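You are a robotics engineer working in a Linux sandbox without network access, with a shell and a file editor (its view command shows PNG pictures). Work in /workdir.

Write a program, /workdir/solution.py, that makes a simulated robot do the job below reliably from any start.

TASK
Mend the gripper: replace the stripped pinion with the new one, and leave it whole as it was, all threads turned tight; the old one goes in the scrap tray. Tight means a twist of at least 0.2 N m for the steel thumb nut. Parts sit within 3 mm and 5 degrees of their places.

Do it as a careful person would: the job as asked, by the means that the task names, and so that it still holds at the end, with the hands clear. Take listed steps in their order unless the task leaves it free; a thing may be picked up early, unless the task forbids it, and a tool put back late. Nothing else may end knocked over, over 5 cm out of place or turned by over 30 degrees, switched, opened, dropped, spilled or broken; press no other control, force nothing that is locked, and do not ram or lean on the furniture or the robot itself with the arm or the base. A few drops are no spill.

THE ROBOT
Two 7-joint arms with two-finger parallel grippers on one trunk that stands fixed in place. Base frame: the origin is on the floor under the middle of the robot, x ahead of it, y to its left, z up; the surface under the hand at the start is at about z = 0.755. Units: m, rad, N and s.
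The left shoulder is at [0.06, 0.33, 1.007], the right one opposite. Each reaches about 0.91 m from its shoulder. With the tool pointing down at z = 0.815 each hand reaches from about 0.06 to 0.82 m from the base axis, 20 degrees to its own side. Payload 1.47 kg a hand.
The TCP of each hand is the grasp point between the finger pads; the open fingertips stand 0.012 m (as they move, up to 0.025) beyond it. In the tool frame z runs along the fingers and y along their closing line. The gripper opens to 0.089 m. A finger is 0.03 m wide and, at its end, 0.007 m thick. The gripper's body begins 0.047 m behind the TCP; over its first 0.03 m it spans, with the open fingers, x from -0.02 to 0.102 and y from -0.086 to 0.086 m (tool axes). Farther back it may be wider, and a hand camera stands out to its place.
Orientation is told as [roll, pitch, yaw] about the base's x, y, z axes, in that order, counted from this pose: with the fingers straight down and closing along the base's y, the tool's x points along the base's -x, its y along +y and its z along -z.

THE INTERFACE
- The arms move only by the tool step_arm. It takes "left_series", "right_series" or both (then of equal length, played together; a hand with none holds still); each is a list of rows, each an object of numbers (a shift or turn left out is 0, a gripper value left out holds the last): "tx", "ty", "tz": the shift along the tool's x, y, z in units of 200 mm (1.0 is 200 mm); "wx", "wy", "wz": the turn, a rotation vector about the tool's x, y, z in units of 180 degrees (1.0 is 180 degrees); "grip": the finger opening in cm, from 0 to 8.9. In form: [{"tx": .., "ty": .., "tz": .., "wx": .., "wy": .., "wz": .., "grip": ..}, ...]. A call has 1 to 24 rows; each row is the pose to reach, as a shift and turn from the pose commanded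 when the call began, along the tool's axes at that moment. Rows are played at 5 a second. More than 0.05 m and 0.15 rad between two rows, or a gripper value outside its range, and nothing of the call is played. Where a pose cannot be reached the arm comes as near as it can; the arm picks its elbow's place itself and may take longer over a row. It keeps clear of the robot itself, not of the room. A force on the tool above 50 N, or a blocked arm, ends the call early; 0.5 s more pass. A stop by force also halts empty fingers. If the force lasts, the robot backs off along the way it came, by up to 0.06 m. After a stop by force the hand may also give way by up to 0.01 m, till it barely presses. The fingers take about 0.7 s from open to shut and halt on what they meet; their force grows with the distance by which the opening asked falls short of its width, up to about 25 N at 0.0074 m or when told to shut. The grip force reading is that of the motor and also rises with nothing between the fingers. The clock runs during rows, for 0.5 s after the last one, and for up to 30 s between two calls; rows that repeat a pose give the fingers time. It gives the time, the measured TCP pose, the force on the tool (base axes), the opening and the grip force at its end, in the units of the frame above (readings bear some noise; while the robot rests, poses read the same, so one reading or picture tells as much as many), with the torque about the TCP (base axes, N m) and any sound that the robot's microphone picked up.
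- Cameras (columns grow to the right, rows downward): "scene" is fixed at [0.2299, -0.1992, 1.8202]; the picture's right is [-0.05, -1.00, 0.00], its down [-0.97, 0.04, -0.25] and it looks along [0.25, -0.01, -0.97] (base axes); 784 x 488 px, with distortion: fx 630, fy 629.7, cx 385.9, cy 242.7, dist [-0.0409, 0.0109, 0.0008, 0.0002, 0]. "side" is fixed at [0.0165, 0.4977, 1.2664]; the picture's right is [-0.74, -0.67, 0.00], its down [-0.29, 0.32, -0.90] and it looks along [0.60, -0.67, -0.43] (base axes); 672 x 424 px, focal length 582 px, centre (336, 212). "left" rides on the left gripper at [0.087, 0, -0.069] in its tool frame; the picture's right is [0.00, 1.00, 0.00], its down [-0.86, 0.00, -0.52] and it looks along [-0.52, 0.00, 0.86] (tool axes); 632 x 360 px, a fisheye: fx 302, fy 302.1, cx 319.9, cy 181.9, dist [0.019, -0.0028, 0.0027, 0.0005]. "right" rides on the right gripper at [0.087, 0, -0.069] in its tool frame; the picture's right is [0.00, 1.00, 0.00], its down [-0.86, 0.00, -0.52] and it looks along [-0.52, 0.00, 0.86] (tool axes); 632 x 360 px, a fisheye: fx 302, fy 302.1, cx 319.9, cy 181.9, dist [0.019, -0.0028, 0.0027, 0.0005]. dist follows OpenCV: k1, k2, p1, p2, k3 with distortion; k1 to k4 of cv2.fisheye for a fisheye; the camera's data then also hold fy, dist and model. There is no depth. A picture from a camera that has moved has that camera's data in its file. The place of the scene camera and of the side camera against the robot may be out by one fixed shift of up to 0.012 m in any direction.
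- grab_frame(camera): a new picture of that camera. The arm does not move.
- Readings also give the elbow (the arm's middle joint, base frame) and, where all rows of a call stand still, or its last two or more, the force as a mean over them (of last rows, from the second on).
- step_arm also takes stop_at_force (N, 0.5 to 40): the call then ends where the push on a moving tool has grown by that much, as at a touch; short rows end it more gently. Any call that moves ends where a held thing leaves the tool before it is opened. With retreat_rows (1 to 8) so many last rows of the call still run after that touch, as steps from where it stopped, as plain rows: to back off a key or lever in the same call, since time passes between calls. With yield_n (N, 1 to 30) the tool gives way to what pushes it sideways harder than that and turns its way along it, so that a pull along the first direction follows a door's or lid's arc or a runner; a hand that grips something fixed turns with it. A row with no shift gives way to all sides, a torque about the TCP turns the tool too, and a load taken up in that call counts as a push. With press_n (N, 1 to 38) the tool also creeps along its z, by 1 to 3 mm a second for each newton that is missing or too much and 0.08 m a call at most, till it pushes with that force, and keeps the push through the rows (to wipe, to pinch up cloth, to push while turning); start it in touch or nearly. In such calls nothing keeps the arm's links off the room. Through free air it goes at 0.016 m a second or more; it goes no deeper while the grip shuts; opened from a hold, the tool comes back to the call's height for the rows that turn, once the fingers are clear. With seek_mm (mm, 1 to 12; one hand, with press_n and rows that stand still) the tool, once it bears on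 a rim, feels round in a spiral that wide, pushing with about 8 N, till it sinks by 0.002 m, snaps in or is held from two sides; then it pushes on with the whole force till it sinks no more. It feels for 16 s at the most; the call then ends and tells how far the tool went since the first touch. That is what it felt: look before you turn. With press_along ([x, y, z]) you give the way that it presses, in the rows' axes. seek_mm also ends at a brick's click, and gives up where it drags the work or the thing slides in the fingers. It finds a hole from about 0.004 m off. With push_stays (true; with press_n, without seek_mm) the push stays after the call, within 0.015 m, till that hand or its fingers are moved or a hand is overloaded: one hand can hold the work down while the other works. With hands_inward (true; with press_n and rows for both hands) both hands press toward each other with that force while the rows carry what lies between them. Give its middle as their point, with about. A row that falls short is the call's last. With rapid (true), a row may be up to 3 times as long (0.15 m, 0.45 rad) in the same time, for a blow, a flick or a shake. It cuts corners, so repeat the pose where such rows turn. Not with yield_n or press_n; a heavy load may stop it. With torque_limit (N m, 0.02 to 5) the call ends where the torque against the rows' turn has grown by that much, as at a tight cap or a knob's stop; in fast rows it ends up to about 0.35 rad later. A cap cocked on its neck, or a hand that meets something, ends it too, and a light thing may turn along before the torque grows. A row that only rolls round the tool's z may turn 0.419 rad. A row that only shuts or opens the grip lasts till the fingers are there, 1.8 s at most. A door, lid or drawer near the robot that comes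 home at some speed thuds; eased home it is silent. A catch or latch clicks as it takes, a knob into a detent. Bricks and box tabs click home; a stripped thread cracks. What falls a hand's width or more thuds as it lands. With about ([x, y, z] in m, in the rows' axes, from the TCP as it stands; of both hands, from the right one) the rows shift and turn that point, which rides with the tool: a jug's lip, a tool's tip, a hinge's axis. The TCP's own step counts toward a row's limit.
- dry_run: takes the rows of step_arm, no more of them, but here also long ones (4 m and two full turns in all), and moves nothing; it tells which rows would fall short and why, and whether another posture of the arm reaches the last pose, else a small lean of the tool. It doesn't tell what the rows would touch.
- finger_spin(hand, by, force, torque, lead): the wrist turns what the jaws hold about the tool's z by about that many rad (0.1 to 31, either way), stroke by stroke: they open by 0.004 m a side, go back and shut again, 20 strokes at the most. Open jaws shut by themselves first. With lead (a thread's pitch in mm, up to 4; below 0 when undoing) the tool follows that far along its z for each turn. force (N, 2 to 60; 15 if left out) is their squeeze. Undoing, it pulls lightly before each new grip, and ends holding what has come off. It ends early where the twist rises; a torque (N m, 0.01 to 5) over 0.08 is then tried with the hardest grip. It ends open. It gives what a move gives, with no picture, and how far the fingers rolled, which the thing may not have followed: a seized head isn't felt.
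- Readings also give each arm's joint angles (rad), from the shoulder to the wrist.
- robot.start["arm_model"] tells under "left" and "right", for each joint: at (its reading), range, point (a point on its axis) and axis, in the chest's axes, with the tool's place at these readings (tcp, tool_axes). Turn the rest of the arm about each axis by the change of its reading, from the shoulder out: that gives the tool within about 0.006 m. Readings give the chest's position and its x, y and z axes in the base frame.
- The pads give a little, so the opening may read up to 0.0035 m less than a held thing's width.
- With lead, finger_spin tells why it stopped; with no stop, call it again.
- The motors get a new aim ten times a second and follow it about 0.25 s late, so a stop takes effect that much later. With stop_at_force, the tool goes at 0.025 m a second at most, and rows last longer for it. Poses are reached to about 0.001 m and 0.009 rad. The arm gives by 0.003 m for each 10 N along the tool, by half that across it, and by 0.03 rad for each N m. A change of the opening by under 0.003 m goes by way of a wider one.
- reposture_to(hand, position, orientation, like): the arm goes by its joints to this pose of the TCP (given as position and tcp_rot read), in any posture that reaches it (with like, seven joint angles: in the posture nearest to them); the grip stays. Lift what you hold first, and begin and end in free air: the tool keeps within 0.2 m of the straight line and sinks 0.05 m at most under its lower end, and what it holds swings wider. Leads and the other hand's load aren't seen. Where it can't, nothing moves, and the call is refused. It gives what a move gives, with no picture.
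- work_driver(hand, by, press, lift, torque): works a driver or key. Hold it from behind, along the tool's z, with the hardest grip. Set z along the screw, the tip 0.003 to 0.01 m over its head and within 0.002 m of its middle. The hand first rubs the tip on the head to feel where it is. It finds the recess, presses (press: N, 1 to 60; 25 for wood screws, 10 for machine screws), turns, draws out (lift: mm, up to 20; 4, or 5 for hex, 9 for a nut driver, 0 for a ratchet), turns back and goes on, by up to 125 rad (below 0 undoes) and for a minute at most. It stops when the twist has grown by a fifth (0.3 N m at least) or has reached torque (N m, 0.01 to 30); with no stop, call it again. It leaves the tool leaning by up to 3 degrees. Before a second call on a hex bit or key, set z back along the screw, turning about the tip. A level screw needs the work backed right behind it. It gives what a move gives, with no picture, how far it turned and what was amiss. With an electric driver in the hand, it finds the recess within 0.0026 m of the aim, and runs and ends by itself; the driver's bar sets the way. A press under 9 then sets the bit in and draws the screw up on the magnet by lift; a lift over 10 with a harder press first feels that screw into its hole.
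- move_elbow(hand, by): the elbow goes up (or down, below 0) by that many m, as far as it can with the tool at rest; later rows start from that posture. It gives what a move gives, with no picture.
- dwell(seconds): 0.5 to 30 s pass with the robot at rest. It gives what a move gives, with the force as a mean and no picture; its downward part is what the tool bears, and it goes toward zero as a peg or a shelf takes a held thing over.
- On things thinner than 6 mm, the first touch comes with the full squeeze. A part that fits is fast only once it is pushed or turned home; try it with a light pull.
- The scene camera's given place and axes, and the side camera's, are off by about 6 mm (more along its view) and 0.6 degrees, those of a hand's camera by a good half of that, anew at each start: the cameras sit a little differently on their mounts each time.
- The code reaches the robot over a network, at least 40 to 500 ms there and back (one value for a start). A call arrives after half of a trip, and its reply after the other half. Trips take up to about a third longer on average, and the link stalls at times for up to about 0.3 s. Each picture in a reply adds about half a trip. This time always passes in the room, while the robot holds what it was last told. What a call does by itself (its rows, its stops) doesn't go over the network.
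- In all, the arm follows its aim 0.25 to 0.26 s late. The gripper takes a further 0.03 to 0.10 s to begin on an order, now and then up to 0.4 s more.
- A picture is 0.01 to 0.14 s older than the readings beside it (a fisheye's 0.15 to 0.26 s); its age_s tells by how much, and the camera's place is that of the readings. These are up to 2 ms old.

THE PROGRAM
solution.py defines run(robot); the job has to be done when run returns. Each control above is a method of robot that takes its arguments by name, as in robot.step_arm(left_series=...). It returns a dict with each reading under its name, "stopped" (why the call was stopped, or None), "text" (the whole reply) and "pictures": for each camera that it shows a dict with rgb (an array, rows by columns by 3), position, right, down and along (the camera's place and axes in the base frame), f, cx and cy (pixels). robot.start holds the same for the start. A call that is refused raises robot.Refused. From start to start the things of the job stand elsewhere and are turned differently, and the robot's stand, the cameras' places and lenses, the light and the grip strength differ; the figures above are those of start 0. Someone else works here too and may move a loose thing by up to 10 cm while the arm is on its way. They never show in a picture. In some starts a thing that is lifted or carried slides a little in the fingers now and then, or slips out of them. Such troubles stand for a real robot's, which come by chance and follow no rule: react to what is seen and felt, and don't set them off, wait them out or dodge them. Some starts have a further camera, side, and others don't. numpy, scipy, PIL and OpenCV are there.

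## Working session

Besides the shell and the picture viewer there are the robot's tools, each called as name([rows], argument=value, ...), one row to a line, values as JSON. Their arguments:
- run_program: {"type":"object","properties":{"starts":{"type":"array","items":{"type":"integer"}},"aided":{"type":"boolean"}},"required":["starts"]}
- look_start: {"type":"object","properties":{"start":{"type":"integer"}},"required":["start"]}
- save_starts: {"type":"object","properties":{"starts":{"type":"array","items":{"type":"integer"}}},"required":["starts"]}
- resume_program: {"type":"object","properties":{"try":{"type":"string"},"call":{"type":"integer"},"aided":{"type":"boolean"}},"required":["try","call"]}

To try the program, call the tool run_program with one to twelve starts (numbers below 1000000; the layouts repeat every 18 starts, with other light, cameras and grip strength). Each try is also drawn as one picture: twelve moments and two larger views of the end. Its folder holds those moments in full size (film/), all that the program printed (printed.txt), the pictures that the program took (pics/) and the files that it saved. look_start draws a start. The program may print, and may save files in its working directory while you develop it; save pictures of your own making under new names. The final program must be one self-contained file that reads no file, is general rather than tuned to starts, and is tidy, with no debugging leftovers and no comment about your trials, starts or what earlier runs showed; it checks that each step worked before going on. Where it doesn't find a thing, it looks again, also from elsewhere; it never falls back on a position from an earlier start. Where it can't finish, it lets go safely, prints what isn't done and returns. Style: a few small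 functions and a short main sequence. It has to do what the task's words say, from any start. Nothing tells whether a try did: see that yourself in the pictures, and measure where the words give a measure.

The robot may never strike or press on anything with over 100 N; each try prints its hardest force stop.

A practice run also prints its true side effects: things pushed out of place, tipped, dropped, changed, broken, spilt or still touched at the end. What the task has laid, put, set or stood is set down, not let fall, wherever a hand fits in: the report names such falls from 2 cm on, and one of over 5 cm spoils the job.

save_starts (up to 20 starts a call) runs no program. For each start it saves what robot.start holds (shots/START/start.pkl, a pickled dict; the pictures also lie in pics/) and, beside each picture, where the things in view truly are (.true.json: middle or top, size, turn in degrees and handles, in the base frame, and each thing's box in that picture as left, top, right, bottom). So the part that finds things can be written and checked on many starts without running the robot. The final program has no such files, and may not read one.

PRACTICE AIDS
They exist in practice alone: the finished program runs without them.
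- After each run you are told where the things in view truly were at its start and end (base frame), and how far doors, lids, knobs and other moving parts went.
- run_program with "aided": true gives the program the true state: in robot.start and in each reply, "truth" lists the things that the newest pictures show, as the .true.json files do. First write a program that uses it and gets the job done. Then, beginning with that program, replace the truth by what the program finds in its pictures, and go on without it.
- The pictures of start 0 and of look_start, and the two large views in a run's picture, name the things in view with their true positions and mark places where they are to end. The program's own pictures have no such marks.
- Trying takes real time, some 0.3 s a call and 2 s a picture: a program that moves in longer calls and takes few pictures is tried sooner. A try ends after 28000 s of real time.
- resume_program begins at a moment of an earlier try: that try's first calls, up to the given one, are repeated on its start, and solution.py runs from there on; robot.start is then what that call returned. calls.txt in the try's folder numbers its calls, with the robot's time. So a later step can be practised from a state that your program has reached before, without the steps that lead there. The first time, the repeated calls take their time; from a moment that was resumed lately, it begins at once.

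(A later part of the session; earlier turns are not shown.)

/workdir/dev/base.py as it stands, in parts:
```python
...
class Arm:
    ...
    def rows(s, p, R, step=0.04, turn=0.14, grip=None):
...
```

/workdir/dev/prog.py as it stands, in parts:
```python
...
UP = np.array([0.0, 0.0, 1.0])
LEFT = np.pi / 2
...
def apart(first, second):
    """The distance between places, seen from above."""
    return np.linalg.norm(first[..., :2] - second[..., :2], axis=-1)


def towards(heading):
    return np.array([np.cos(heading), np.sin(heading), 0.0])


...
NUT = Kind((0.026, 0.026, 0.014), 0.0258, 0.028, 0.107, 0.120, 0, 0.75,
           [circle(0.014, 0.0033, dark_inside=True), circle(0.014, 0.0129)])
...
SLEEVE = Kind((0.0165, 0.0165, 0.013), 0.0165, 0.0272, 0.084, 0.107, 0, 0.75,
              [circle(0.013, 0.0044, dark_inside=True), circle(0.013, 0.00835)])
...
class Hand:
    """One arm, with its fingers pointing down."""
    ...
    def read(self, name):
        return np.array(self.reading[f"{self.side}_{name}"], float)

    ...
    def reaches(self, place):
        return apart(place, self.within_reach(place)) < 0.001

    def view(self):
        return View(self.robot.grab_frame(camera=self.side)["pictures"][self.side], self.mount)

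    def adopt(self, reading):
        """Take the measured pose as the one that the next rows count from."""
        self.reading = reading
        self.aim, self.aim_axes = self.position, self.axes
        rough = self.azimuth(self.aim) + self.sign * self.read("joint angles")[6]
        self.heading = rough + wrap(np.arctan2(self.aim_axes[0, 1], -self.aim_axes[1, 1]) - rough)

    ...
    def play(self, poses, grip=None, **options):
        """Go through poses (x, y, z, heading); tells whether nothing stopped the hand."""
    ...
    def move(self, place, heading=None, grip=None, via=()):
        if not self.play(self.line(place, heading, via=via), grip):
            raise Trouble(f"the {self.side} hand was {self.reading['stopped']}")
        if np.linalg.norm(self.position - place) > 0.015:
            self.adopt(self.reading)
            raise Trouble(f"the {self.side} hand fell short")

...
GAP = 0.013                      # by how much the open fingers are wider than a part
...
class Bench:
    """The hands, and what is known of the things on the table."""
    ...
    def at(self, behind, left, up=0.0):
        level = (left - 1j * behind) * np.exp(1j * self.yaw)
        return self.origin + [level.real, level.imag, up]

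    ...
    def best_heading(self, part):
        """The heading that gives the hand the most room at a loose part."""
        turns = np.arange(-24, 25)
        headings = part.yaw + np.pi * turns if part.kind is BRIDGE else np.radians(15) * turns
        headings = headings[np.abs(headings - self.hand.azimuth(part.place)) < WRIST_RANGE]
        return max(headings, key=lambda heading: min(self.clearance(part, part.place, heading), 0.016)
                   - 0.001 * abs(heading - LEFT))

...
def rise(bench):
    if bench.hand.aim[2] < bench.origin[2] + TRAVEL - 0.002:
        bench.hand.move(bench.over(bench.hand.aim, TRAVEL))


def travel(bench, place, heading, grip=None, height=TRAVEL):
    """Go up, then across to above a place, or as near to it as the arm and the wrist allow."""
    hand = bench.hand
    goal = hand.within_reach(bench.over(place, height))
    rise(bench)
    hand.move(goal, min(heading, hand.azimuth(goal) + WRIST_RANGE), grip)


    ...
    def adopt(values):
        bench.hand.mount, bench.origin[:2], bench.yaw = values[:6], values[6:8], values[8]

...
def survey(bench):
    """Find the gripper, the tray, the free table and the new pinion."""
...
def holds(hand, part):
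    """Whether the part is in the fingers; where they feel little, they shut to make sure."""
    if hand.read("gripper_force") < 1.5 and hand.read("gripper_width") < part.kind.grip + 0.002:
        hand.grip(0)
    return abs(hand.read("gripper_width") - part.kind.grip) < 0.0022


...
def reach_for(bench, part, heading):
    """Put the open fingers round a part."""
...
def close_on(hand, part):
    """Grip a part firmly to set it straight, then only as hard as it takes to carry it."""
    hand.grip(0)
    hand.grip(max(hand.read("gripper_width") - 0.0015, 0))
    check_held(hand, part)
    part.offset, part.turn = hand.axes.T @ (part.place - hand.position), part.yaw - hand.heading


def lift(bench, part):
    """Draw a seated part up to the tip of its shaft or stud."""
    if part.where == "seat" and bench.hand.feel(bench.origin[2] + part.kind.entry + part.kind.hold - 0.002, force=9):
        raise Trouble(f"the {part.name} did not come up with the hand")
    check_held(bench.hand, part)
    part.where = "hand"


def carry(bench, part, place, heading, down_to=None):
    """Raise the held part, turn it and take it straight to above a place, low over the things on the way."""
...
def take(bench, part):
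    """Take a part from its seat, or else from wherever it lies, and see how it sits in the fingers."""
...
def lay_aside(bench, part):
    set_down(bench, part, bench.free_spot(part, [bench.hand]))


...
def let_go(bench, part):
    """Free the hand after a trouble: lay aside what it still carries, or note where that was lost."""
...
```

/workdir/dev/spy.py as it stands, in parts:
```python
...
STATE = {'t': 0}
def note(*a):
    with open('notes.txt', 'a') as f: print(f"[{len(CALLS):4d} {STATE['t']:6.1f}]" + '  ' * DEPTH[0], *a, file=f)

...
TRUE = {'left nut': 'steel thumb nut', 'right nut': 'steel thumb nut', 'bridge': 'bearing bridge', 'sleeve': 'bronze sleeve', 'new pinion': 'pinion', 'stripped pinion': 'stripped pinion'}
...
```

run_program(starts=[54,55,56,57,58,59,60,61,62,63,64,68], aided=true)

```text
start 54: the program ran to its end; ended at 555 s after 252 calls; force stops 0; side effects: none; picture: runs/028_start54/film.png
truly, at the start (base frame, m): pinion middle [0.458, -0.209, 0.767], turned 110.0 degrees; bearing bridge middle [0.62, -0.12, 0.857], turned -90.0 degrees; steel thumb nut middle [0.62, -0.068, 0.869], turned -90.0 degrees; steel thumb nut middle [0.62, -0.172, 0.869], turned -90.0 degrees; stripped pinion middle [0.62, -0.12, 0.827], turned -90.0 degrees; scrap top [0.58, 0.09, 0.759], turned -90.0 degrees; scrap tray middle [0.58, 0.09, 0.769], turned -90.0 degrees
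truly, at the end (base frame, m): pinion middle [0.496, -0.185, 0.767], turned -162.0 degrees; bearing bridge middle [0.62, -0.12, 0.857], turned -90.0 degrees; steel thumb nut middle [0.62, -0.068, 0.875], turned 158.0 degrees; steel thumb nut middle [0.62, -0.172, 0.875], turned 165.0 degrees; stripped pinion middle [0.62, -0.12, 0.827], turned -90.0 degrees; scrap top [0.58, 0.09, 0.759], turned -90.0 degrees; scrap tray middle [0.58, 0.09, 0.769], turned -90.0 degrees; gripper leaflet middle [0.766, -0.435, 0.888], turned -93.0 degrees

start 55: the program ran to its end; ended at 513 s after 278 calls; force stops 0; side effects: gr nut0 on the floor; gr nut1 on the floor; picture: runs/028_start55/film.png
truly, at the start (base frame, m): pinion middle [0.56, -0.319, 0.767], turned -78.0 degrees; bronze sleeve middle [0.57, -0.07, 0.845], turned -90.0 degrees; bearing bridge middle [0.57, -0.07, 0.857], turned -90.0 degrees; steel thumb nut middle [0.57, -0.018, 0.869], turned -90.0 degrees; steel thumb nut middle [0.57, -0.122, 0.869], turned -90.0 degrees; stripped pinion middle [0.57, -0.07, 0.827], turned -90.0 degrees; scrap top [0.546, 0.073, 0.763], turned -8.0 degrees; scrap tray middle [0.546, 0.074, 0.773], turned -8.0 degrees
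truly, at the end (base frame, m): pinion middle [0.377, -0.066, 0.769], turned 16.0 degrees; bronze sleeve middle [0.491, -0.214, 0.763], turned 141.0 degrees; bearing bridge middle [0.464, -0.199, 0.759], turned -89.0 degrees; steel thumb nut middle [-0.31, -1.288, 0.013], turned -133.0 degrees; steel thumb nut middle [0.374, -0.695, 0.007], turned -151.0 degrees; stripped pinion middle [0.549, 0.078, 0.775], turned -90.0 degrees; scrap top [0.546, 0.073, 0.763], turned -8.0 degrees; scrap tray middle [0.546, 0.074, 0.773], turned -8.0 degrees

start 56: the program ran to its end; ended at 455 s after 244 calls; force stops 0; side effects: gr nut0 on the floor; picture: runs/028_start56/film.png
truly, at the start (base frame, m): pinion middle [0.506, -0.244, 0.767], turned 65.0 degrees; bronze sleeve middle [0.62, -0.02, 0.845], turned -90.0 degrees; bearing bridge middle [0.62, -0.02, 0.857], turned -90.0 degrees; steel thumb nut middle [0.62, 0.032, 0.869], turned -90.0 degrees; steel thumb nut middle [0.62, -0.072, 0.869], turned -90.0 degrees; stripped pinion middle [0.62, -0.02, 0.827], turned -90.0 degrees; scrap top [0.608, 0.127, 0.763], turned 78.0 degrees; scrap tray middle [0.608, 0.128, 0.773], turned 78.0 degrees
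truly, at the end (base frame, m): pinion middle [0.63, -0.125, 0.767], turned 159.0 degrees; bronze sleeve middle [0.62, -0.02, 0.845], turned -145.0 degrees; bearing bridge middle [0.531, -0.133, 0.759], turned -59.0 degrees; steel thumb nut middle [0.782, -0.167, 0.013], turned -55.0 degrees; steel thumb nut middle [0.491, -0.15, 0.762], turned 38.0 degrees; stripped pinion middle [0.62, -0.02, 0.827], turned -90.0 degrees; scrap top [0.608, 0.127, 0.763], turned 78.0 degrees; gripper leaflet middle [0.742, -0.324, 0.888], turned -96.0 degrees; scrap tray middle [0.608, 0.128, 0.773], turned 78.0 degrees

start 57: the program ran to its end; ended at 612 s after 315 calls; force stops 0; side effects: gr nut1 on the floor; picture: runs/028_start57/film.png
truly, at the start (base frame, m): pinion middle [0.477, -0.061, 0.767], turned -10.0 degrees; bronze sleeve middle [0.52, 0.08, 0.845], turned -90.0 degrees; bearing bridge middle [0.52, 0.08, 0.857], turned -90.0 degrees; steel thumb nut middle [0.52, 0.132, 0.869], turned -90.0 degrees; steel thumb nut middle [0.52, 0.028, 0.869], turned -90.0 degrees; stripped pinion middle [0.52, 0.08, 0.827], turned -90.0 degrees; scrap top [0.48, 0.29, 0.759], turned -90.0 degrees; scrap tray middle [0.48, 0.29, 0.769], turned -90.0 degrees; gripper leaflet middle [0.658, -0.223, 0.888], turned -87.0 degrees
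truly, at the end (base frame, m): pinion middle [0.476, -0.08, 0.767], turned 148.0 degrees; bronze sleeve middle [0.216, -0.009, 0.054], turned -176.0 degrees; bearing bridge middle [0.567, 0.182, 0.775], turned -87.0 degrees; steel thumb nut middle [0.404, 0.212, 0.762], turned -152.0 degrees; steel thumb nut middle [-1.021, 0.409, 0.013], turned -118.0 degrees; stripped pinion middle [0.436, 0.164, 0.769], turned -90.0 degrees; scrap top [0.48, 0.293, 0.759], turned -90.0 degrees; gripper leaflet middle [0.658, -0.223, 0.888], turned -87.0 degrees; scrap tray middle [0.48, 0.293, 0.769], turned -90.0 degrees

start 58: the program ran to its end; ended at 454 s after 242 calls; force stops 0; side effects: none; picture: runs/028_start58/film.png
truly, at the start (base frame, m): pinion middle [0.464, -0.298, 0.767], turned 81.0 degrees; bearing bridge middle [0.57, -0.07, 0.857], turned -90.0 degrees; steel thumb nut middle [0.57, -0.018, 0.869], turned -90.0 degrees; steel thumb nut middle [0.57, -0.122, 0.869], turned -90.0 degrees; stripped pinion middle [0.57, -0.07, 0.827], turned -90.0 degrees; scrap top [0.53, 0.14, 0.759], turned -90.0 degrees; gripper leaflet middle [0.66, -0.377, 0.888], turned -90.0 degrees; scrap tray middle [0.53, 0.14, 0.769], turned -90.0 degrees
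truly, at the end (base frame, m): pinion middle [0.55, -0.233, 0.767], turned 162.0 degrees; bronze sleeve middle [0.57, -0.07, 0.845], turned -90.0 degrees; bearing bridge middle [0.57, -0.071, 0.868], turned -90.0 degrees; steel thumb nut middle [0.467, -0.06, 0.762], turned -164.0 degrees; steel thumb nut middle [0.57, -0.122, 0.875], turned 112.0 degrees; stripped pinion middle [0.57, -0.07, 0.827], turned -90.0 degrees; scrap top [0.53, 0.14, 0.759], turned -90.0 degrees; gripper leaflet middle [0.66, -0.377, 0.888], turned -90.0 degrees; scrap tray middle [0.53, 0.14, 0.769], turned -90.0 degrees

start 59: the program ran to its end; ended at 450 s after 264 calls; force stops 0; side effects: none; picture: runs/028_start59/film.png
truly, at the start (base frame, m): pinion middle [0.51, 0.238, 0.771], turned -94.0 degrees; bearing bridge middle [0.42, 0.23, 0.857], turned -90.0 degrees; steel thumb nut middle [0.42, 0.282, 0.869], turned -90.0 degrees; steel thumb nut middle [0.42, 0.178, 0.869], turned -90.0 degrees; stripped pinion middle [0.42, 0.23, 0.827], turned -90.0 degrees; scrap top [0.38, 0.44, 0.759], turned -90.0 degrees; gripper leaflet middle [0.501, -0.081, 0.888], turned -87.0 degrees; scrap tray middle [0.38, 0.44, 0.769], turned -90.0 degrees
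truly, at the end (base frame, m): pinion middle [0.539, 0.314, 0.767], turned -9.0 degrees; bearing bridge middle [0.421, 0.23, 0.857], turned -90.0 degrees; steel thumb nut middle [0.42, 0.282, 0.875], turned 77.0 degrees; steel thumb nut middle [0.267, 0.172, 0.762], turned 117.0 degrees; stripped pinion middle [0.42, 0.23, 0.827], turned -90.0 degrees; scrap top [0.38, 0.44, 0.759], turned -90.0 degrees; scrap tray middle [0.38, 0.44, 0.769], turned -90.0 degrees; milk jug middle [0.785, 0.47, 0.79], turned 100.0 degrees; teaspoon middle [0.795, 0.34, 0.747], turned 8.0 degrees; gripper leaflet middle [0.501, -0.081, 0.888], turned -87.0 degrees

start 60: the program ran to its end; ended at 390 s after 202 calls; force stops 0; side effects: none; picture: runs/028_start60/film.png
truly, at the start (base frame, m): pinion middle [0.419, -0.191, 0.767], turned 96.0 degrees; bearing bridge middle [0.52, -0.02, 0.857], turned -90.0 degrees; steel thumb nut middle [0.52, 0.032, 0.869], turned -90.0 degrees; steel thumb nut middle [0.52, -0.072, 0.869], turned -90.0 degrees; stripped pinion middle [0.52, -0.02, 0.827], turned -90.0 degrees; scrap top [0.48, 0.19, 0.759], turned -90.0 degrees; scrap tray middle [0.48, 0.19, 0.769], turned -90.0 degrees; gripper leaflet middle [0.628, -0.323, 0.888], turned -95.0 degrees
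truly, at the end (base frame, m): pinion middle [0.458, -0.29, 0.769], turned -78.0 degrees; bronze sleeve middle [0.52, -0.02, 0.845], turned -90.0 degrees; bearing bridge middle [0.521, -0.02, 0.857], turned -90.0 degrees; steel thumb nut middle [0.52, 0.032, 0.875], turned 174.0 degrees; steel thumb nut middle [0.149, -0.083, 0.053], turned -95.0 degrees; stripped pinion middle [0.52, -0.02, 0.827], turned -90.0 degrees; scrap top [0.48, 0.19, 0.759], turned -90.0 degrees; gripper leaflet middle [0.628, -0.323, 0.888], turned -95.0 degrees

start 61: the program ran to its end; ended at 452 s after 227 calls; force stops 0; side effects: gr pinion on the floor; picture: runs/028_start61/film.png
truly, at the start (base frame, m): pinion middle [0.369, -0.2, 0.767], turned 51.0 degrees; bronze sleeve middle [0.47, -0.07, 0.845], turned -90.0 degrees; bearing bridge middle [0.47, -0.07, 0.857], turned -90.0 degrees; steel thumb nut middle [0.47, -0.018, 0.869], turned -90.0 degrees; steel thumb nut middle [0.47, -0.122, 0.869], turned -90.0 degrees; stripped pinion middle [0.47, -0.07, 0.827], turned -90.0 degrees; scrap top [0.43, 0.14, 0.759], turned -90.0 degrees; scrap tray middle [0.43, 0.14, 0.769], turned -90.0 degrees; gripper leaflet middle [0.605, -0.383, 0.888], turned -93.0 degrees
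truly, at the end (base frame, m): pinion middle [0.4, -0.196, 0.012], turned -8.0 degrees; bronze sleeve middle [0.47, -0.07, 0.845], turned -90.0 degrees; bearing bridge middle [0.47, -0.07, 0.857], turned -90.0 degrees; steel thumb nut middle [0.446, 0.053, 0.762], turned 76.0 degrees; steel thumb nut middle [0.489, -0.196, 0.762], turned 5.0 degrees; stripped pinion middle [0.47, -0.07, 0.827], turned -90.0 degrees; scrap top [0.43, 0.144, 0.759], turned -89.0 degrees; scrap tray middle [0.43, 0.144, 0.769], turned -89.0 degrees; gripper leaflet middle [0.605, -0.383, 0.888], turned -93.0 degrees

start 62: the program ran to its end; ended at 423 s after 239 calls; force stops 0; side effects: gr pinion on the floor; picture: runs/028_start62/film.png
truly, at the start (base frame, m): pinion middle [0.539, -0.131, 0.767], turned -76.0 degrees; bronze sleeve middle [0.62, 0.03, 0.845], turned -90.0 degrees; bearing bridge middle [0.62, 0.03, 0.857], turned -90.0 degrees; steel thumb nut middle [0.62, 0.082, 0.869], turned -90.0 degrees; steel thumb nut middle [0.62, -0.022, 0.869], turned -90.0 degrees; stripped pinion middle [0.62, 0.03, 0.827], turned -90.0 degrees; scrap top [0.58, 0.24, 0.759], turned -90.0 degrees; scrap tray middle [0.58, 0.24, 0.769], turned -90.0 degrees
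truly, at the end (base frame, m): pinion middle [0.05, -0.288, 0.012], turned 135.0 degrees; bronze sleeve middle [0.62, 0.03, 0.845], turned -90.0 degrees; bearing bridge middle [0.62, 0.03, 0.857], turned -90.0 degrees; steel thumb nut middle [0.62, 0.082, 0.875], turned 109.0 degrees; steel thumb nut middle [0.61, -0.078, 0.762], turned 53.0 degrees; stripped pinion middle [0.62, 0.03, 0.827], turned -90.0 degrees; scrap top [0.58, 0.24, 0.759], turned -90.0 degrees; gripper leaflet middle [0.741, -0.276, 0.888], turned -87.0 degrees; scrap tray middle [0.58, 0.24, 0.769], turned -90.0 degrees

start 63: the program ran to its end; ended at 562 s after 316 calls; force stops 0; side effects: gr sleeve on the floor; gr nut1 on the floor; gr worn was dropped, not set down; picture: runs/028_start63/film.png
truly, at the start (base frame, m): pinion middle [0.47, -0.107, 0.767], turned -68.0 degrees; bearing bridge middle [0.57, -0.02, 0.857], turned -90.0 degrees; steel thumb nut middle [0.57, 0.032, 0.869], turned -90.0 degrees; steel thumb nut middle [0.57, -0.072, 0.869], turned -90.0 degrees; stripped pinion middle [0.57, -0.02, 0.827], turned -90.0 degrees; scrap top [0.53, 0.19, 0.759], turned -90.0 degrees; scrap tray middle [0.53, 0.19, 0.769], turned -90.0 degrees; gripper leaflet middle [0.712, -0.327, 0.888], turned -89.0 degrees
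truly, at the end (base frame, m): pinion middle [0.482, 0.003, 0.767], turned -11.0 degrees; bronze sleeve middle [0.356, -0.068, 0.006], turned -65.0 degrees; bearing bridge middle [0.511, -0.192, 0.759], turned 25.0 degrees; steel thumb nut middle [0.376, 0.057, 0.762], turned 10.0 degrees; steel thumb nut middle [1.088, -1.146, 0.013], turned 153.0 degrees; stripped pinion middle [0.755, -0.045, 0.769], turned -123.0 degrees; scrap top [0.53, 0.19, 0.759], turned -90.0 degrees; scrap tray middle [0.53, 0.19, 0.769], turned -90.0 degrees; gripper leaflet middle [0.717, -0.324, 0.888], turned -90.0 degrees

start 64: the program ran to its end; ended at 624 s after 318 calls; force stops 0; side effects: gr worn was dropped, not set down; picture: runs/028_start64/film.png
truly, at the start (base frame, m): pinion middle [0.445, -0.241, 0.767], turned -167.0 degrees; bearing bridge middle [0.62, 0.03, 0.857], turned -90.0 degrees; steel thumb nut middle [0.62, 0.082, 0.869], turned -90.0 degrees; steel thumb nut middle [0.62, -0.022, 0.869], turned -90.0 degrees; stripped pinion middle [0.62, 0.03, 0.827], turned -90.0 degrees; scrap top [0.604, 0.166, 0.764], turned -11.0 degrees; scrap tray middle [0.604, 0.167, 0.773], turned -11.0 degrees
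truly, at the end (base frame, m):

start 68: the program ran to its end; ended at 495 s after 248 calls; force stops 0; side effects: none; picture: runs/028_start68/film.png
truly, at the start (base frame, m): pinion middle [0.365, -0.259, 0.767], turned -143.0 degrees; bronze sleeve middle [0.47, -0.07, 0.845], turned -90.0 degrees; bearing bridge middle [0.47, -0.07, 0.857], turned -90.0 degrees; steel thumb nut middle [0.47, -0.018, 0.869], turned -90.0 degrees; steel thumb nut middle [0.47, -0.122, 0.869], turned -90.0 degrees; stripped pinion middle [0.47, -0.07, 0.827], turned -90.0 degrees; scrap top [0.47, 0.073, 0.759], turned 178.0 degrees; gripper leaflet middle [0.571, -0.381, 0.888], turned -92.0 degrees; scrap tray middle [0.47, 0.073, 0.769], turned 178.0 degrees
truly, at the end (base frame, m): pinion middle [0.459, -0.097, 0.874], turned -153.0 degrees; bronze sleeve middle [0.47, -0.07, 0.845], turned -90.0 degrees; bearing bridge middle [0.47, -0.07, 0.857], turned -90.0 degrees; steel thumb nut middle [0.47, -0.018, 0.875], turned 160.0 degrees; steel thumb nut middle [0.414, -0.002, 0.765], turned 150.0 degrees; stripped pinion middle [0.47, -0.07, 0.827], turned -90.0 degrees; scrap top [0.47, 0.073, 0.759], turned 178.0 degrees; scrap tray middle [0.47, 0.073, 0.769], turned 178.0 degrees; gripper leaflet middle [0.571, -0.381, 0.888], turned -92.0 degrees
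```

```bash
cd /workdir; for d in runs/028_*; do echo "== $d"; grep -h "RESULT\|SKIP" $d/notes.txt | sed 's/^\[[^]]*\] *//; s/RESULT //' | cut -c1-140; done
```

```text
== runs/028_start54
left nut (1, 13, [0.0, 0.051, 0.128]) [0.0, 0.052, 0.12] (158.0, 0)
right nut (2, 9, [0.001, -0.053, 0.127]) [0.0, -0.052, 0.12] (165.0, 0)
SKIP bridge the bridge is not in the fingers
SKIP sleeve the fingers met something at the sleeve
SKIP stripped pinion the stripped pinion is not in the fingers
new pinion (7, 11, [-0.054, -0.03, 0.135]) [-0.174, -0.098, 0.012] (-152.0, 0)
new pinion (2, 12, [-0.174, -0.098, 0.036]) [-0.157, -0.092, 0.012] (-153.0, 0)
new pinion (3, 11, [-0.131, -0.077, 0.06]) [-0.124, -0.065, 0.012] (-162.0, 0)
== runs/028_start55
left nut (2, 12, [0.0, 0.052, 0.128]) [0.002, 0.034, 0.12] (-41.0, 90)
right nut (6, 10, [-0.075, -0.106, 0.097]) [-0.196, -0.624, -0.748] (-151.0, 180)
bridge (5, 11, [-0.058, -0.072, 0.126]) [-0.102, -0.128, 0.004] (-58.0, 0)
bridge (12, 16, [-0.041, -0.051, 0.135]) [-0.102, -0.128, 0.004] (-78.0, 0)
bridge (3, 13, [-0.102, -0.129, 0.06]) [-0.106, -0.128, 0.004] (-88.0, 0)
sleeve (4, 14, [-0.023, -0.058, 0.128]) [-0.079, -0.143, 0.008] (141.0, 90)
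stripped pinion (10, 11, [-0.024, 0.144, 0.036]) [-0.021, 0.149, 0.02] (-90.0, 4)
new pinion (12, 14, [0.0, 0.0, 0.136]) [-0.193, 0.005, 0.014] (16.0, 120)
== runs/028_start56
left nut (8, 12, [-0.068, -0.074, 0.081]) [0.161, -0.143, -0.742] (-55.0, 90)
right nut (7, 10, [-0.084, -0.118, 0.068]) [0.163, -0.147, -0.742] (-55.0, 90)
bridge (5, 12, [-0.066, -0.033, 0.105]) [-0.088, -0.112, 0.004] (-59.0, 0)
SKIP bridge the fingers met something at the bridge
SKIP bridge the fingers met something at the bridge
sleeve (1, 12, [-0.0, 0.0, 0.125]) [0.001, -0.0, 0.09] (-147.0, 0)
SKIP stripped pinion the stripped pinion is not in the fingers
new pinion (6, 14, [-0.063, -0.126, 0.068]) [0.011, -0.105, 0.012] (159.0, 0)
== runs/028_start57
left nut (7, 10, [0.057, 0.121, 0.053]) [0.061, 0.124, 0.007] (135.0, 0)
left nut (10, 12, [0.0, 0.052, 0.128]) [-0.115, 0.132, 0.007] (-152.0, 180)
right nut (2, 11, [-0.0, -0.053, 0.127]) [-1.54, 0.329, -0.742] (-118.0, 90)
bridge (4, 11, [0.042, 0.046, 0.128]) [0.048, 0.102, 0.02] (-87.0, 90)
sleeve (4, 11, [-0.04, -0.041, 0.125]) [-0.303, -0.089, -0.701] (-176.0, 90)
stripped pinion (8, 13, [-0.027, 0.136, 0.067]) [-0.083, 0.084, 0.014] (-90.0, 120)
new pinion (17, 44, [-0.045, -0.141, 0.043]) [-0.054, -0.152, 0.012] (104.0, 0)
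new pinion (1, 11, [-0.055, -0.152, 0.036]) [-0.042, -0.161, 0.012] (107.0, 0)
new pinion (8, 45, [-0.043, -0.161, 0.043]) [-0.043, -0.16, 0.012] (148.0, 0)
== runs/028_start58
left nut (4, 12, [-0.033, 0.002, 0.128]) [-0.103, 0.01, 0.007] (-164.0, 180)
right nut (1, 10, [0.0, -0.052, 0.128]) [-0.0, -0.052, 0.12] (112.0, 0)
bridge (7, 12, [-0.104, -0.051, 0.076]) [-0.0, -0.001, 0.113] (-90.0, 11)
SKIP sleeve the sleeve is not in the fingers
SKIP stripped pinion the stripped pinion is not in the fingers
new pinion (3, 14, [-0.092, -0.2, 0.036]) [-0.02, -0.163, 0.012] (162.0, 180)
== runs/028_start59
left nut (2, 10, [-0.001, 0.052, 0.128]) [-0.0, 0.052, 0.12] (77.0, 0)
right nut (5, 11, [-0.057, -0.102, 0.103]) [-0.153, -0.058, 0.007] (117.0, 180)
SKIP bridge the bridge is not in the fingers
SKIP sleeve the sleeve is not in the fingers
SKIP stripped pinion the stripped pinion is not in the fingers
SKIP new pinion the new pinion is not in the fingers
SKIP new pinion the new pinion lay against something and has to be set down flat
new pinion (3, 11, [0.111, 0.083, 0.05]) [0.119, 0.084, 0.012] (-9.0, 0)
== runs/028_start60
left nut (2, 10, [-0.0, 0.052, 0.129]) [-0.001, 0.052, 0.12] (174.0, 0)
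right nut (6, 11, [-0.077, -0.078, 0.097]) [-0.372, -0.063, -0.702] (-95.0, 0)
SKIP bridge the bridge is not in the fingers
SKIP sleeve the sleeve is not in the fingers
SKIP stripped pinion the stripped pinion is not in the fingers
new pinion (9, 13, [-0.029, -0.049, 0.128]) [-0.063, -0.27, 0.014] (-78.0, 120)
== runs/028_start61
left nut (6, 10, [-0.084, 0.073, 0.08]) [-0.024, 0.123, 0.007] (76.0, 180)
right nut (7, 12, [-0.034, -0.128, 0.053]) [0.019, -0.126, 0.007] (5.0, 180)
bridge (1, 12, [-0.001, -0.0, 0.127]) [0.0, -0.0, 0.102] (-90.0, 0)
SKIP sleeve the sleeve is not in the fingers
SKIP stripped pinion the stripped pinion is not in the fingers
new pinion (7, 12, [-0.06, -0.078, 0.129]) [-0.07, -0.126, -0.743] (-8.0, 0)
== runs/028_start62
left nut (1, 11, [0.0, 0.053, 0.128]) [0.002, 0.05, 0.122] (109.0, 26)
right nut (4, 11, [-0.052, -0.074, 0.128]) [-0.01, -0.108, 0.007] (54.0, 0)
SKIP right nut the left hand fell short
SKIP right nut the left hand fell short
SKIP bridge the bridge is not in the fingers
SKIP sleeve the sleeve is not in the fingers
SKIP stripped pinion the stripped pinion is not in the fingers
new pinion (7, 12, [-0.041, -0.08, 0.128]) [-0.57, -0.318, -0.743] (135.0, 0)
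== runs/028_start63
left nut (6, 10, [-0.084, 0.073, 0.08]) [-0.194, 0.078, 0.007] (10.0, 180)
right nut (6, 10, [-0.056, -0.115, 0.065]) [-0.059, -0.128, 0.007] (-169.0, 0)
right nut (9, 12, [-0.019, -0.078, 0.128]) [0.391, -1.059, -0.742] (-28.0, 90)
bridge (9, 13, [-0.055, -0.168, 0.078]) [-0.059, -0.173, 0.004] (-109.0, 0)
bridge (0, 38, [-0.058, -0.173, 0.034]) [-0.059, -0.173, 0.004] (-109.0, 0)
bridge (20, 38, [-0.058, -0.171, 0.068]) [-0.059, -0.171, 0.004] (25.0, 0)
sleeve (3, 11, [-0.027, 0.021, 0.125]) [-0.214, -0.047, -0.749] (-65.0, 0)
stripped pinion (1, 13, [0.001, 0.0, 0.128]) [0.185, -0.024, 0.014] (-123.0, 120)
new pinion (6, 10, [-0.049, -0.043, 0.128]) [-0.187, -0.1, 0.012] (-167.0, 0)
new pinion (7, 12, [-0.066, -0.036, 0.096]) [-0.088, 0.024, 0.012] (-11.0, 0)
== runs/028_start64
left nut (8, 12, [-0.107, -0.071, 0.06]) [-0.437, -0.055, -0.702] (-65.0, 180)
right nut (4, 11, [-0.051, -0.073, 0.128]) [-0.437, -0.055, -0.702] (-65.0, 180)
bridge (9, 12, [-0.16, -0.076, 0.06]) [-0.167, -0.075, 0.004] (-80.0, 0)
bridge (0, 13, [-0.167, -0.075, 0.03]) [-0.167, -0.075, 0.004] (-80.0, 0)
bridge (7, 13, [-0.083, -0.038, 0.081]) [-0.063, -0.035, 0.066] (-93.0, 90)
sleeve (8, 11, [-0.13, 0.077, 0.057]) [-0.081, 0.074, 0.006] (-94.0, 0)
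stripped pinion (7, 11, [-0.014, 0.118, 0.096]) [-0.019, 0.135, 0.021] (-119.0, 4)
new pinion (9, 16, [-0.069, -0.109, 0.078]) [-0.086, -0.134, 0.014] (-50.0, 120)
== runs/028_start68
left nut (0, 11, [0.0, 0.052, 0.128]) [-0.001, 0.052, 0.12] (160.0, 0)
right nut (9, 12, [-0.11, 0.078, 0.06]) [-0.109, 0.077, 0.007] (173.0, 0)
right nut (7, 15, [-0.108, 0.077, 0.06]) [-0.057, 0.068, 0.01] (150.0, 37)
SKIP bridge the bridge is not in the fingers
SKIP sleeve the fingers met something at the sleeve
SKIP stripped pinion the stripped pinion is not in the fingers
new pinion (5, 13, [-0.068, -0.122, 0.057]) [-0.11, -0.188, 0.012] (-152.0, 0)
new pinion (10, 13, [-0.016, -0.027, 0.135]) [-0.012, -0.027, 0.119] (-153.0, 0)
```

```bash
cd /workdir
for n in 017 025 027; do python3 dev/events.py $n | grep "DROP" | grep -v "hand \[.*\]->\[.*\] w 0.0[3-9]" | cut -c1-210; done
```

```text
  227 t394.7 DROP pinion [0.614 0.41  0.909]->[0.583 0.388 0.767] yaw -10.0->-17.0 tilt 0 hand [0.614 0.41  0.935]->[0.475 0.28  0.934] w 0.0001 stopped in row 7 (left hand): the held thing left 
  317 t521.6 DROP steel thumb nut [ 0.448 -0.139  0.771]->[ 0.186 -0.136  0.058] yaw -18.0->-43.0 tilt 56 hand [ 0.448 -0.14   0.792]->[ 0.447 -0.139  0.932] w 0.0 
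  142 t257.8 DROP bearing bridge [0.619 0.03  0.883]->[ 0.57  -0.073  0.799] yaw -90.0->-36.0 tilt 149 hand [0.619 0.03  0.906]->[0.619 0.032 0.935] w 0.0047 
  281 t458.2 DROP bearing bridge [ 0.384 -0.142  0.911]->[ 0.415 -0.105  0.759] yaw -90.0->-90.0 tilt 0 hand [ 0.384 -0.142  0.934]->[0.509 0.013 0.932] w 0.0001 stopped in row 7 (left hand): the held thing lef
  136 t307.4 DROP bearing bridge [ 0.568 -0.07   0.909]->[ 0.498 -0.454  0.759] yaw -90.0->-93.0 tilt 0 hand [ 0.568 -0.072  0.932]->[ 0.501 -0.436  0.932] w 0.0242 
  247 t468.9 DROP bronze sleeve [ 0.404 -0.184  0.911]->[ 0.431 -0.225  0.763] yaw -90.0->-176.0 tilt 90 hand [ 0.404 -0.186  0.932]->[ 0.57  -0.07   0.933] w 0.0121 stopped in row 6 (right hand): the held thin
  157 t339.6 DROP bronze sleeve [ 0.619 -0.019  0.87 ]->[ 0.83  -0.14   0.766] yaw -90.0->164.0 tilt 90 hand [ 0.618 -0.019  0.891]->[ 0.619 -0.021  0.933] w 0.0126 stopped in row 3 (right hand): the held thing
  171 t374.9 DROP bronze sleeve [0.519 0.08  0.873]->[0.354 0.037 0.761] yaw -90.0->147.0 tilt 180 hand [0.519 0.08  0.894]->[0.519 0.08  0.933] w 0.0125 stopped in row 3 (left hand): the held thing left 
  253 t544.1 DROP pinion [ 0.546 -0.087  0.908]->[ 0.52  -0.003  0.767] yaw -172.0->173.0 tilt 0 hand [ 0.546 -0.087  0.934]->[ 0.566 -0.054  0.932] w 0.0159 stopped in row 8 (left hand): the held thing left 
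  82 t212.4 DROP steel thumb nut [0.52  0.083 0.911]->[0.267 0.535 0.764] yaw 23.0->-14.0 tilt 86 hand [0.52  0.084 0.932]->[0.588 0.144 0.931] w 0.0219 stopped in row 8 (left hand): the held thing left 
  215 t465.1 DROP bronze sleeve [ 0.534 -0.291  0.762]->[ 0.573 -0.222  0.761] yaw -90.0->-88.0 tilt 0 hand [ 0.534 -0.291  0.782]->[ 0.557 -0.135  0.91 ] w 0.0145 stopped in row 10 (right hand): the held thing
  115 t293.6 DROP steel thumb nut [ 0.471 -0.122  0.879]->[ 0.644 -0.122  0.762] yaw 164.0->2.0 tilt 180 hand [ 0.47  -0.122  0.901]->[ 0.62  -0.12   0.837] w 0.0244 stopped in row 10 (right hand): the force on
  173 t347.8 DROP bronze sleeve [0.52  0.08  0.867]->[0.505 0.088 0.833] yaw -90.0->-111.0 tilt 90 hand [0.52  0.08  0.887]->[0.558 0.179 0.908] w 0.0137 stopped in row 7 (left hand): the held thing left 
```

```bash
cd /workdir; cat > dev/drop2.py <<'E'

# ---- dev only: how a fall onto the flat table depends on height and speed ----
RNG = np.random.default_rng(int(time.time() * 1000) % 2 ** 31)
def true_of(bench, part):
    c = [l for l in STATE['truth'] if l[0] == TRUE[part.name]]
    if part.kind is NUT:
        other = next(p for p in bench.parts if p.kind is NUT and p is not part)
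        c = [l for l in c if np.linalg.norm(np.array(l[1:3]) - other.place[:2]) > 0.008 and l[3] > 0.7]
    return c[0] if c and c[0][3] > 0.7 else None

def fall(bench, part):
    hand = bench.hand
    speed, height = [(0, .125), (0, .125), (0.05, .125), (0.05, .125), (0.2, .125), (0.2, 0.04), (0, 0.06)][RNG.integers(7)]
    way = towards(RNG.uniform(0, 2 * np.pi)) * speed * 0.2
    middle = bench.at(0.13, 0.2, height + part.kind.hold)
    carry(bench, part, middle - 2.5 * way, LEFT)
    hand.move(middle - 2.5 * way)
    if not holds(hand, part): note('REAL SLIP'); speed = -1
    def step(rows, **o):
        rows[3]['grip'] = 100 * (hand.read('gripper_width') + 0.0018)
        return Hand.step(hand, rows, **o)
    hand.step = step
    hand.play([np.r_[hand.aim + way * k, LEFT] for k in range(1, 5)]); del hand.step
    hand.adopt(bench.robot.dwell(seconds=2)); rise(bench); hand.view()
    l = true_of(bench, part)
    note('RESULT', part.name, 'v', speed, 'h', height, 'went', l and round(float(apart(np.array(l[1:4]), middle)), 3), 'tilt', l and l[5], 'z', l and l[3])
    if l is None:
        part.where = 'gone'; return False
    part.where, part.place, part.yaw = 'table', np.array(l[1:4]) - part.kind.size[2] / 2 * UP, np.radians(l[4])
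    if l[5] > 3 and not (part.kind is SLEEVE and l[5] > 177):
        STATE['tag'], STATE['part'] = 'strayclose', part.name
        for heading in (20, 90, 170):
            travel(bench, part.place, np.radians(heading)); hand.view()
        return False
    if abs(part.place[2] - bench.origin[2]) > 0.002 or not hand.reaches(part.place): return False
    heading = bench.best_heading(part)
    travel(bench, part.place, heading, part.kind.grip + GAP); reach_for(bench, part, heading); close_on(hand, part); lift(bench, part)
    return True

def experiment(robot):
    bench = Bench(robot)
    survey(bench)
    left, right, bridge, sleeve, old, new = bench.parts
    for part, count in ((left, 6), (right, 6), (bridge, 0), (sleeve, 6), (old, 4), (new, 3)):
        try:
            take(bench, part)
            if all(fall(bench, part) for _ in range(count)): lay_aside(bench, part)
        except (Trouble, robot.Refused) as e:
            note('SKIP', part.name, e)
            try: let_go(bench, part)
            except (Trouble, robot.Refused): pass
real_run = experiment
E
cat dev/prog.py dev/spy.py dev/drop2.py > solution.py; python3 -c "import solution"
```

```text
(no output)
```

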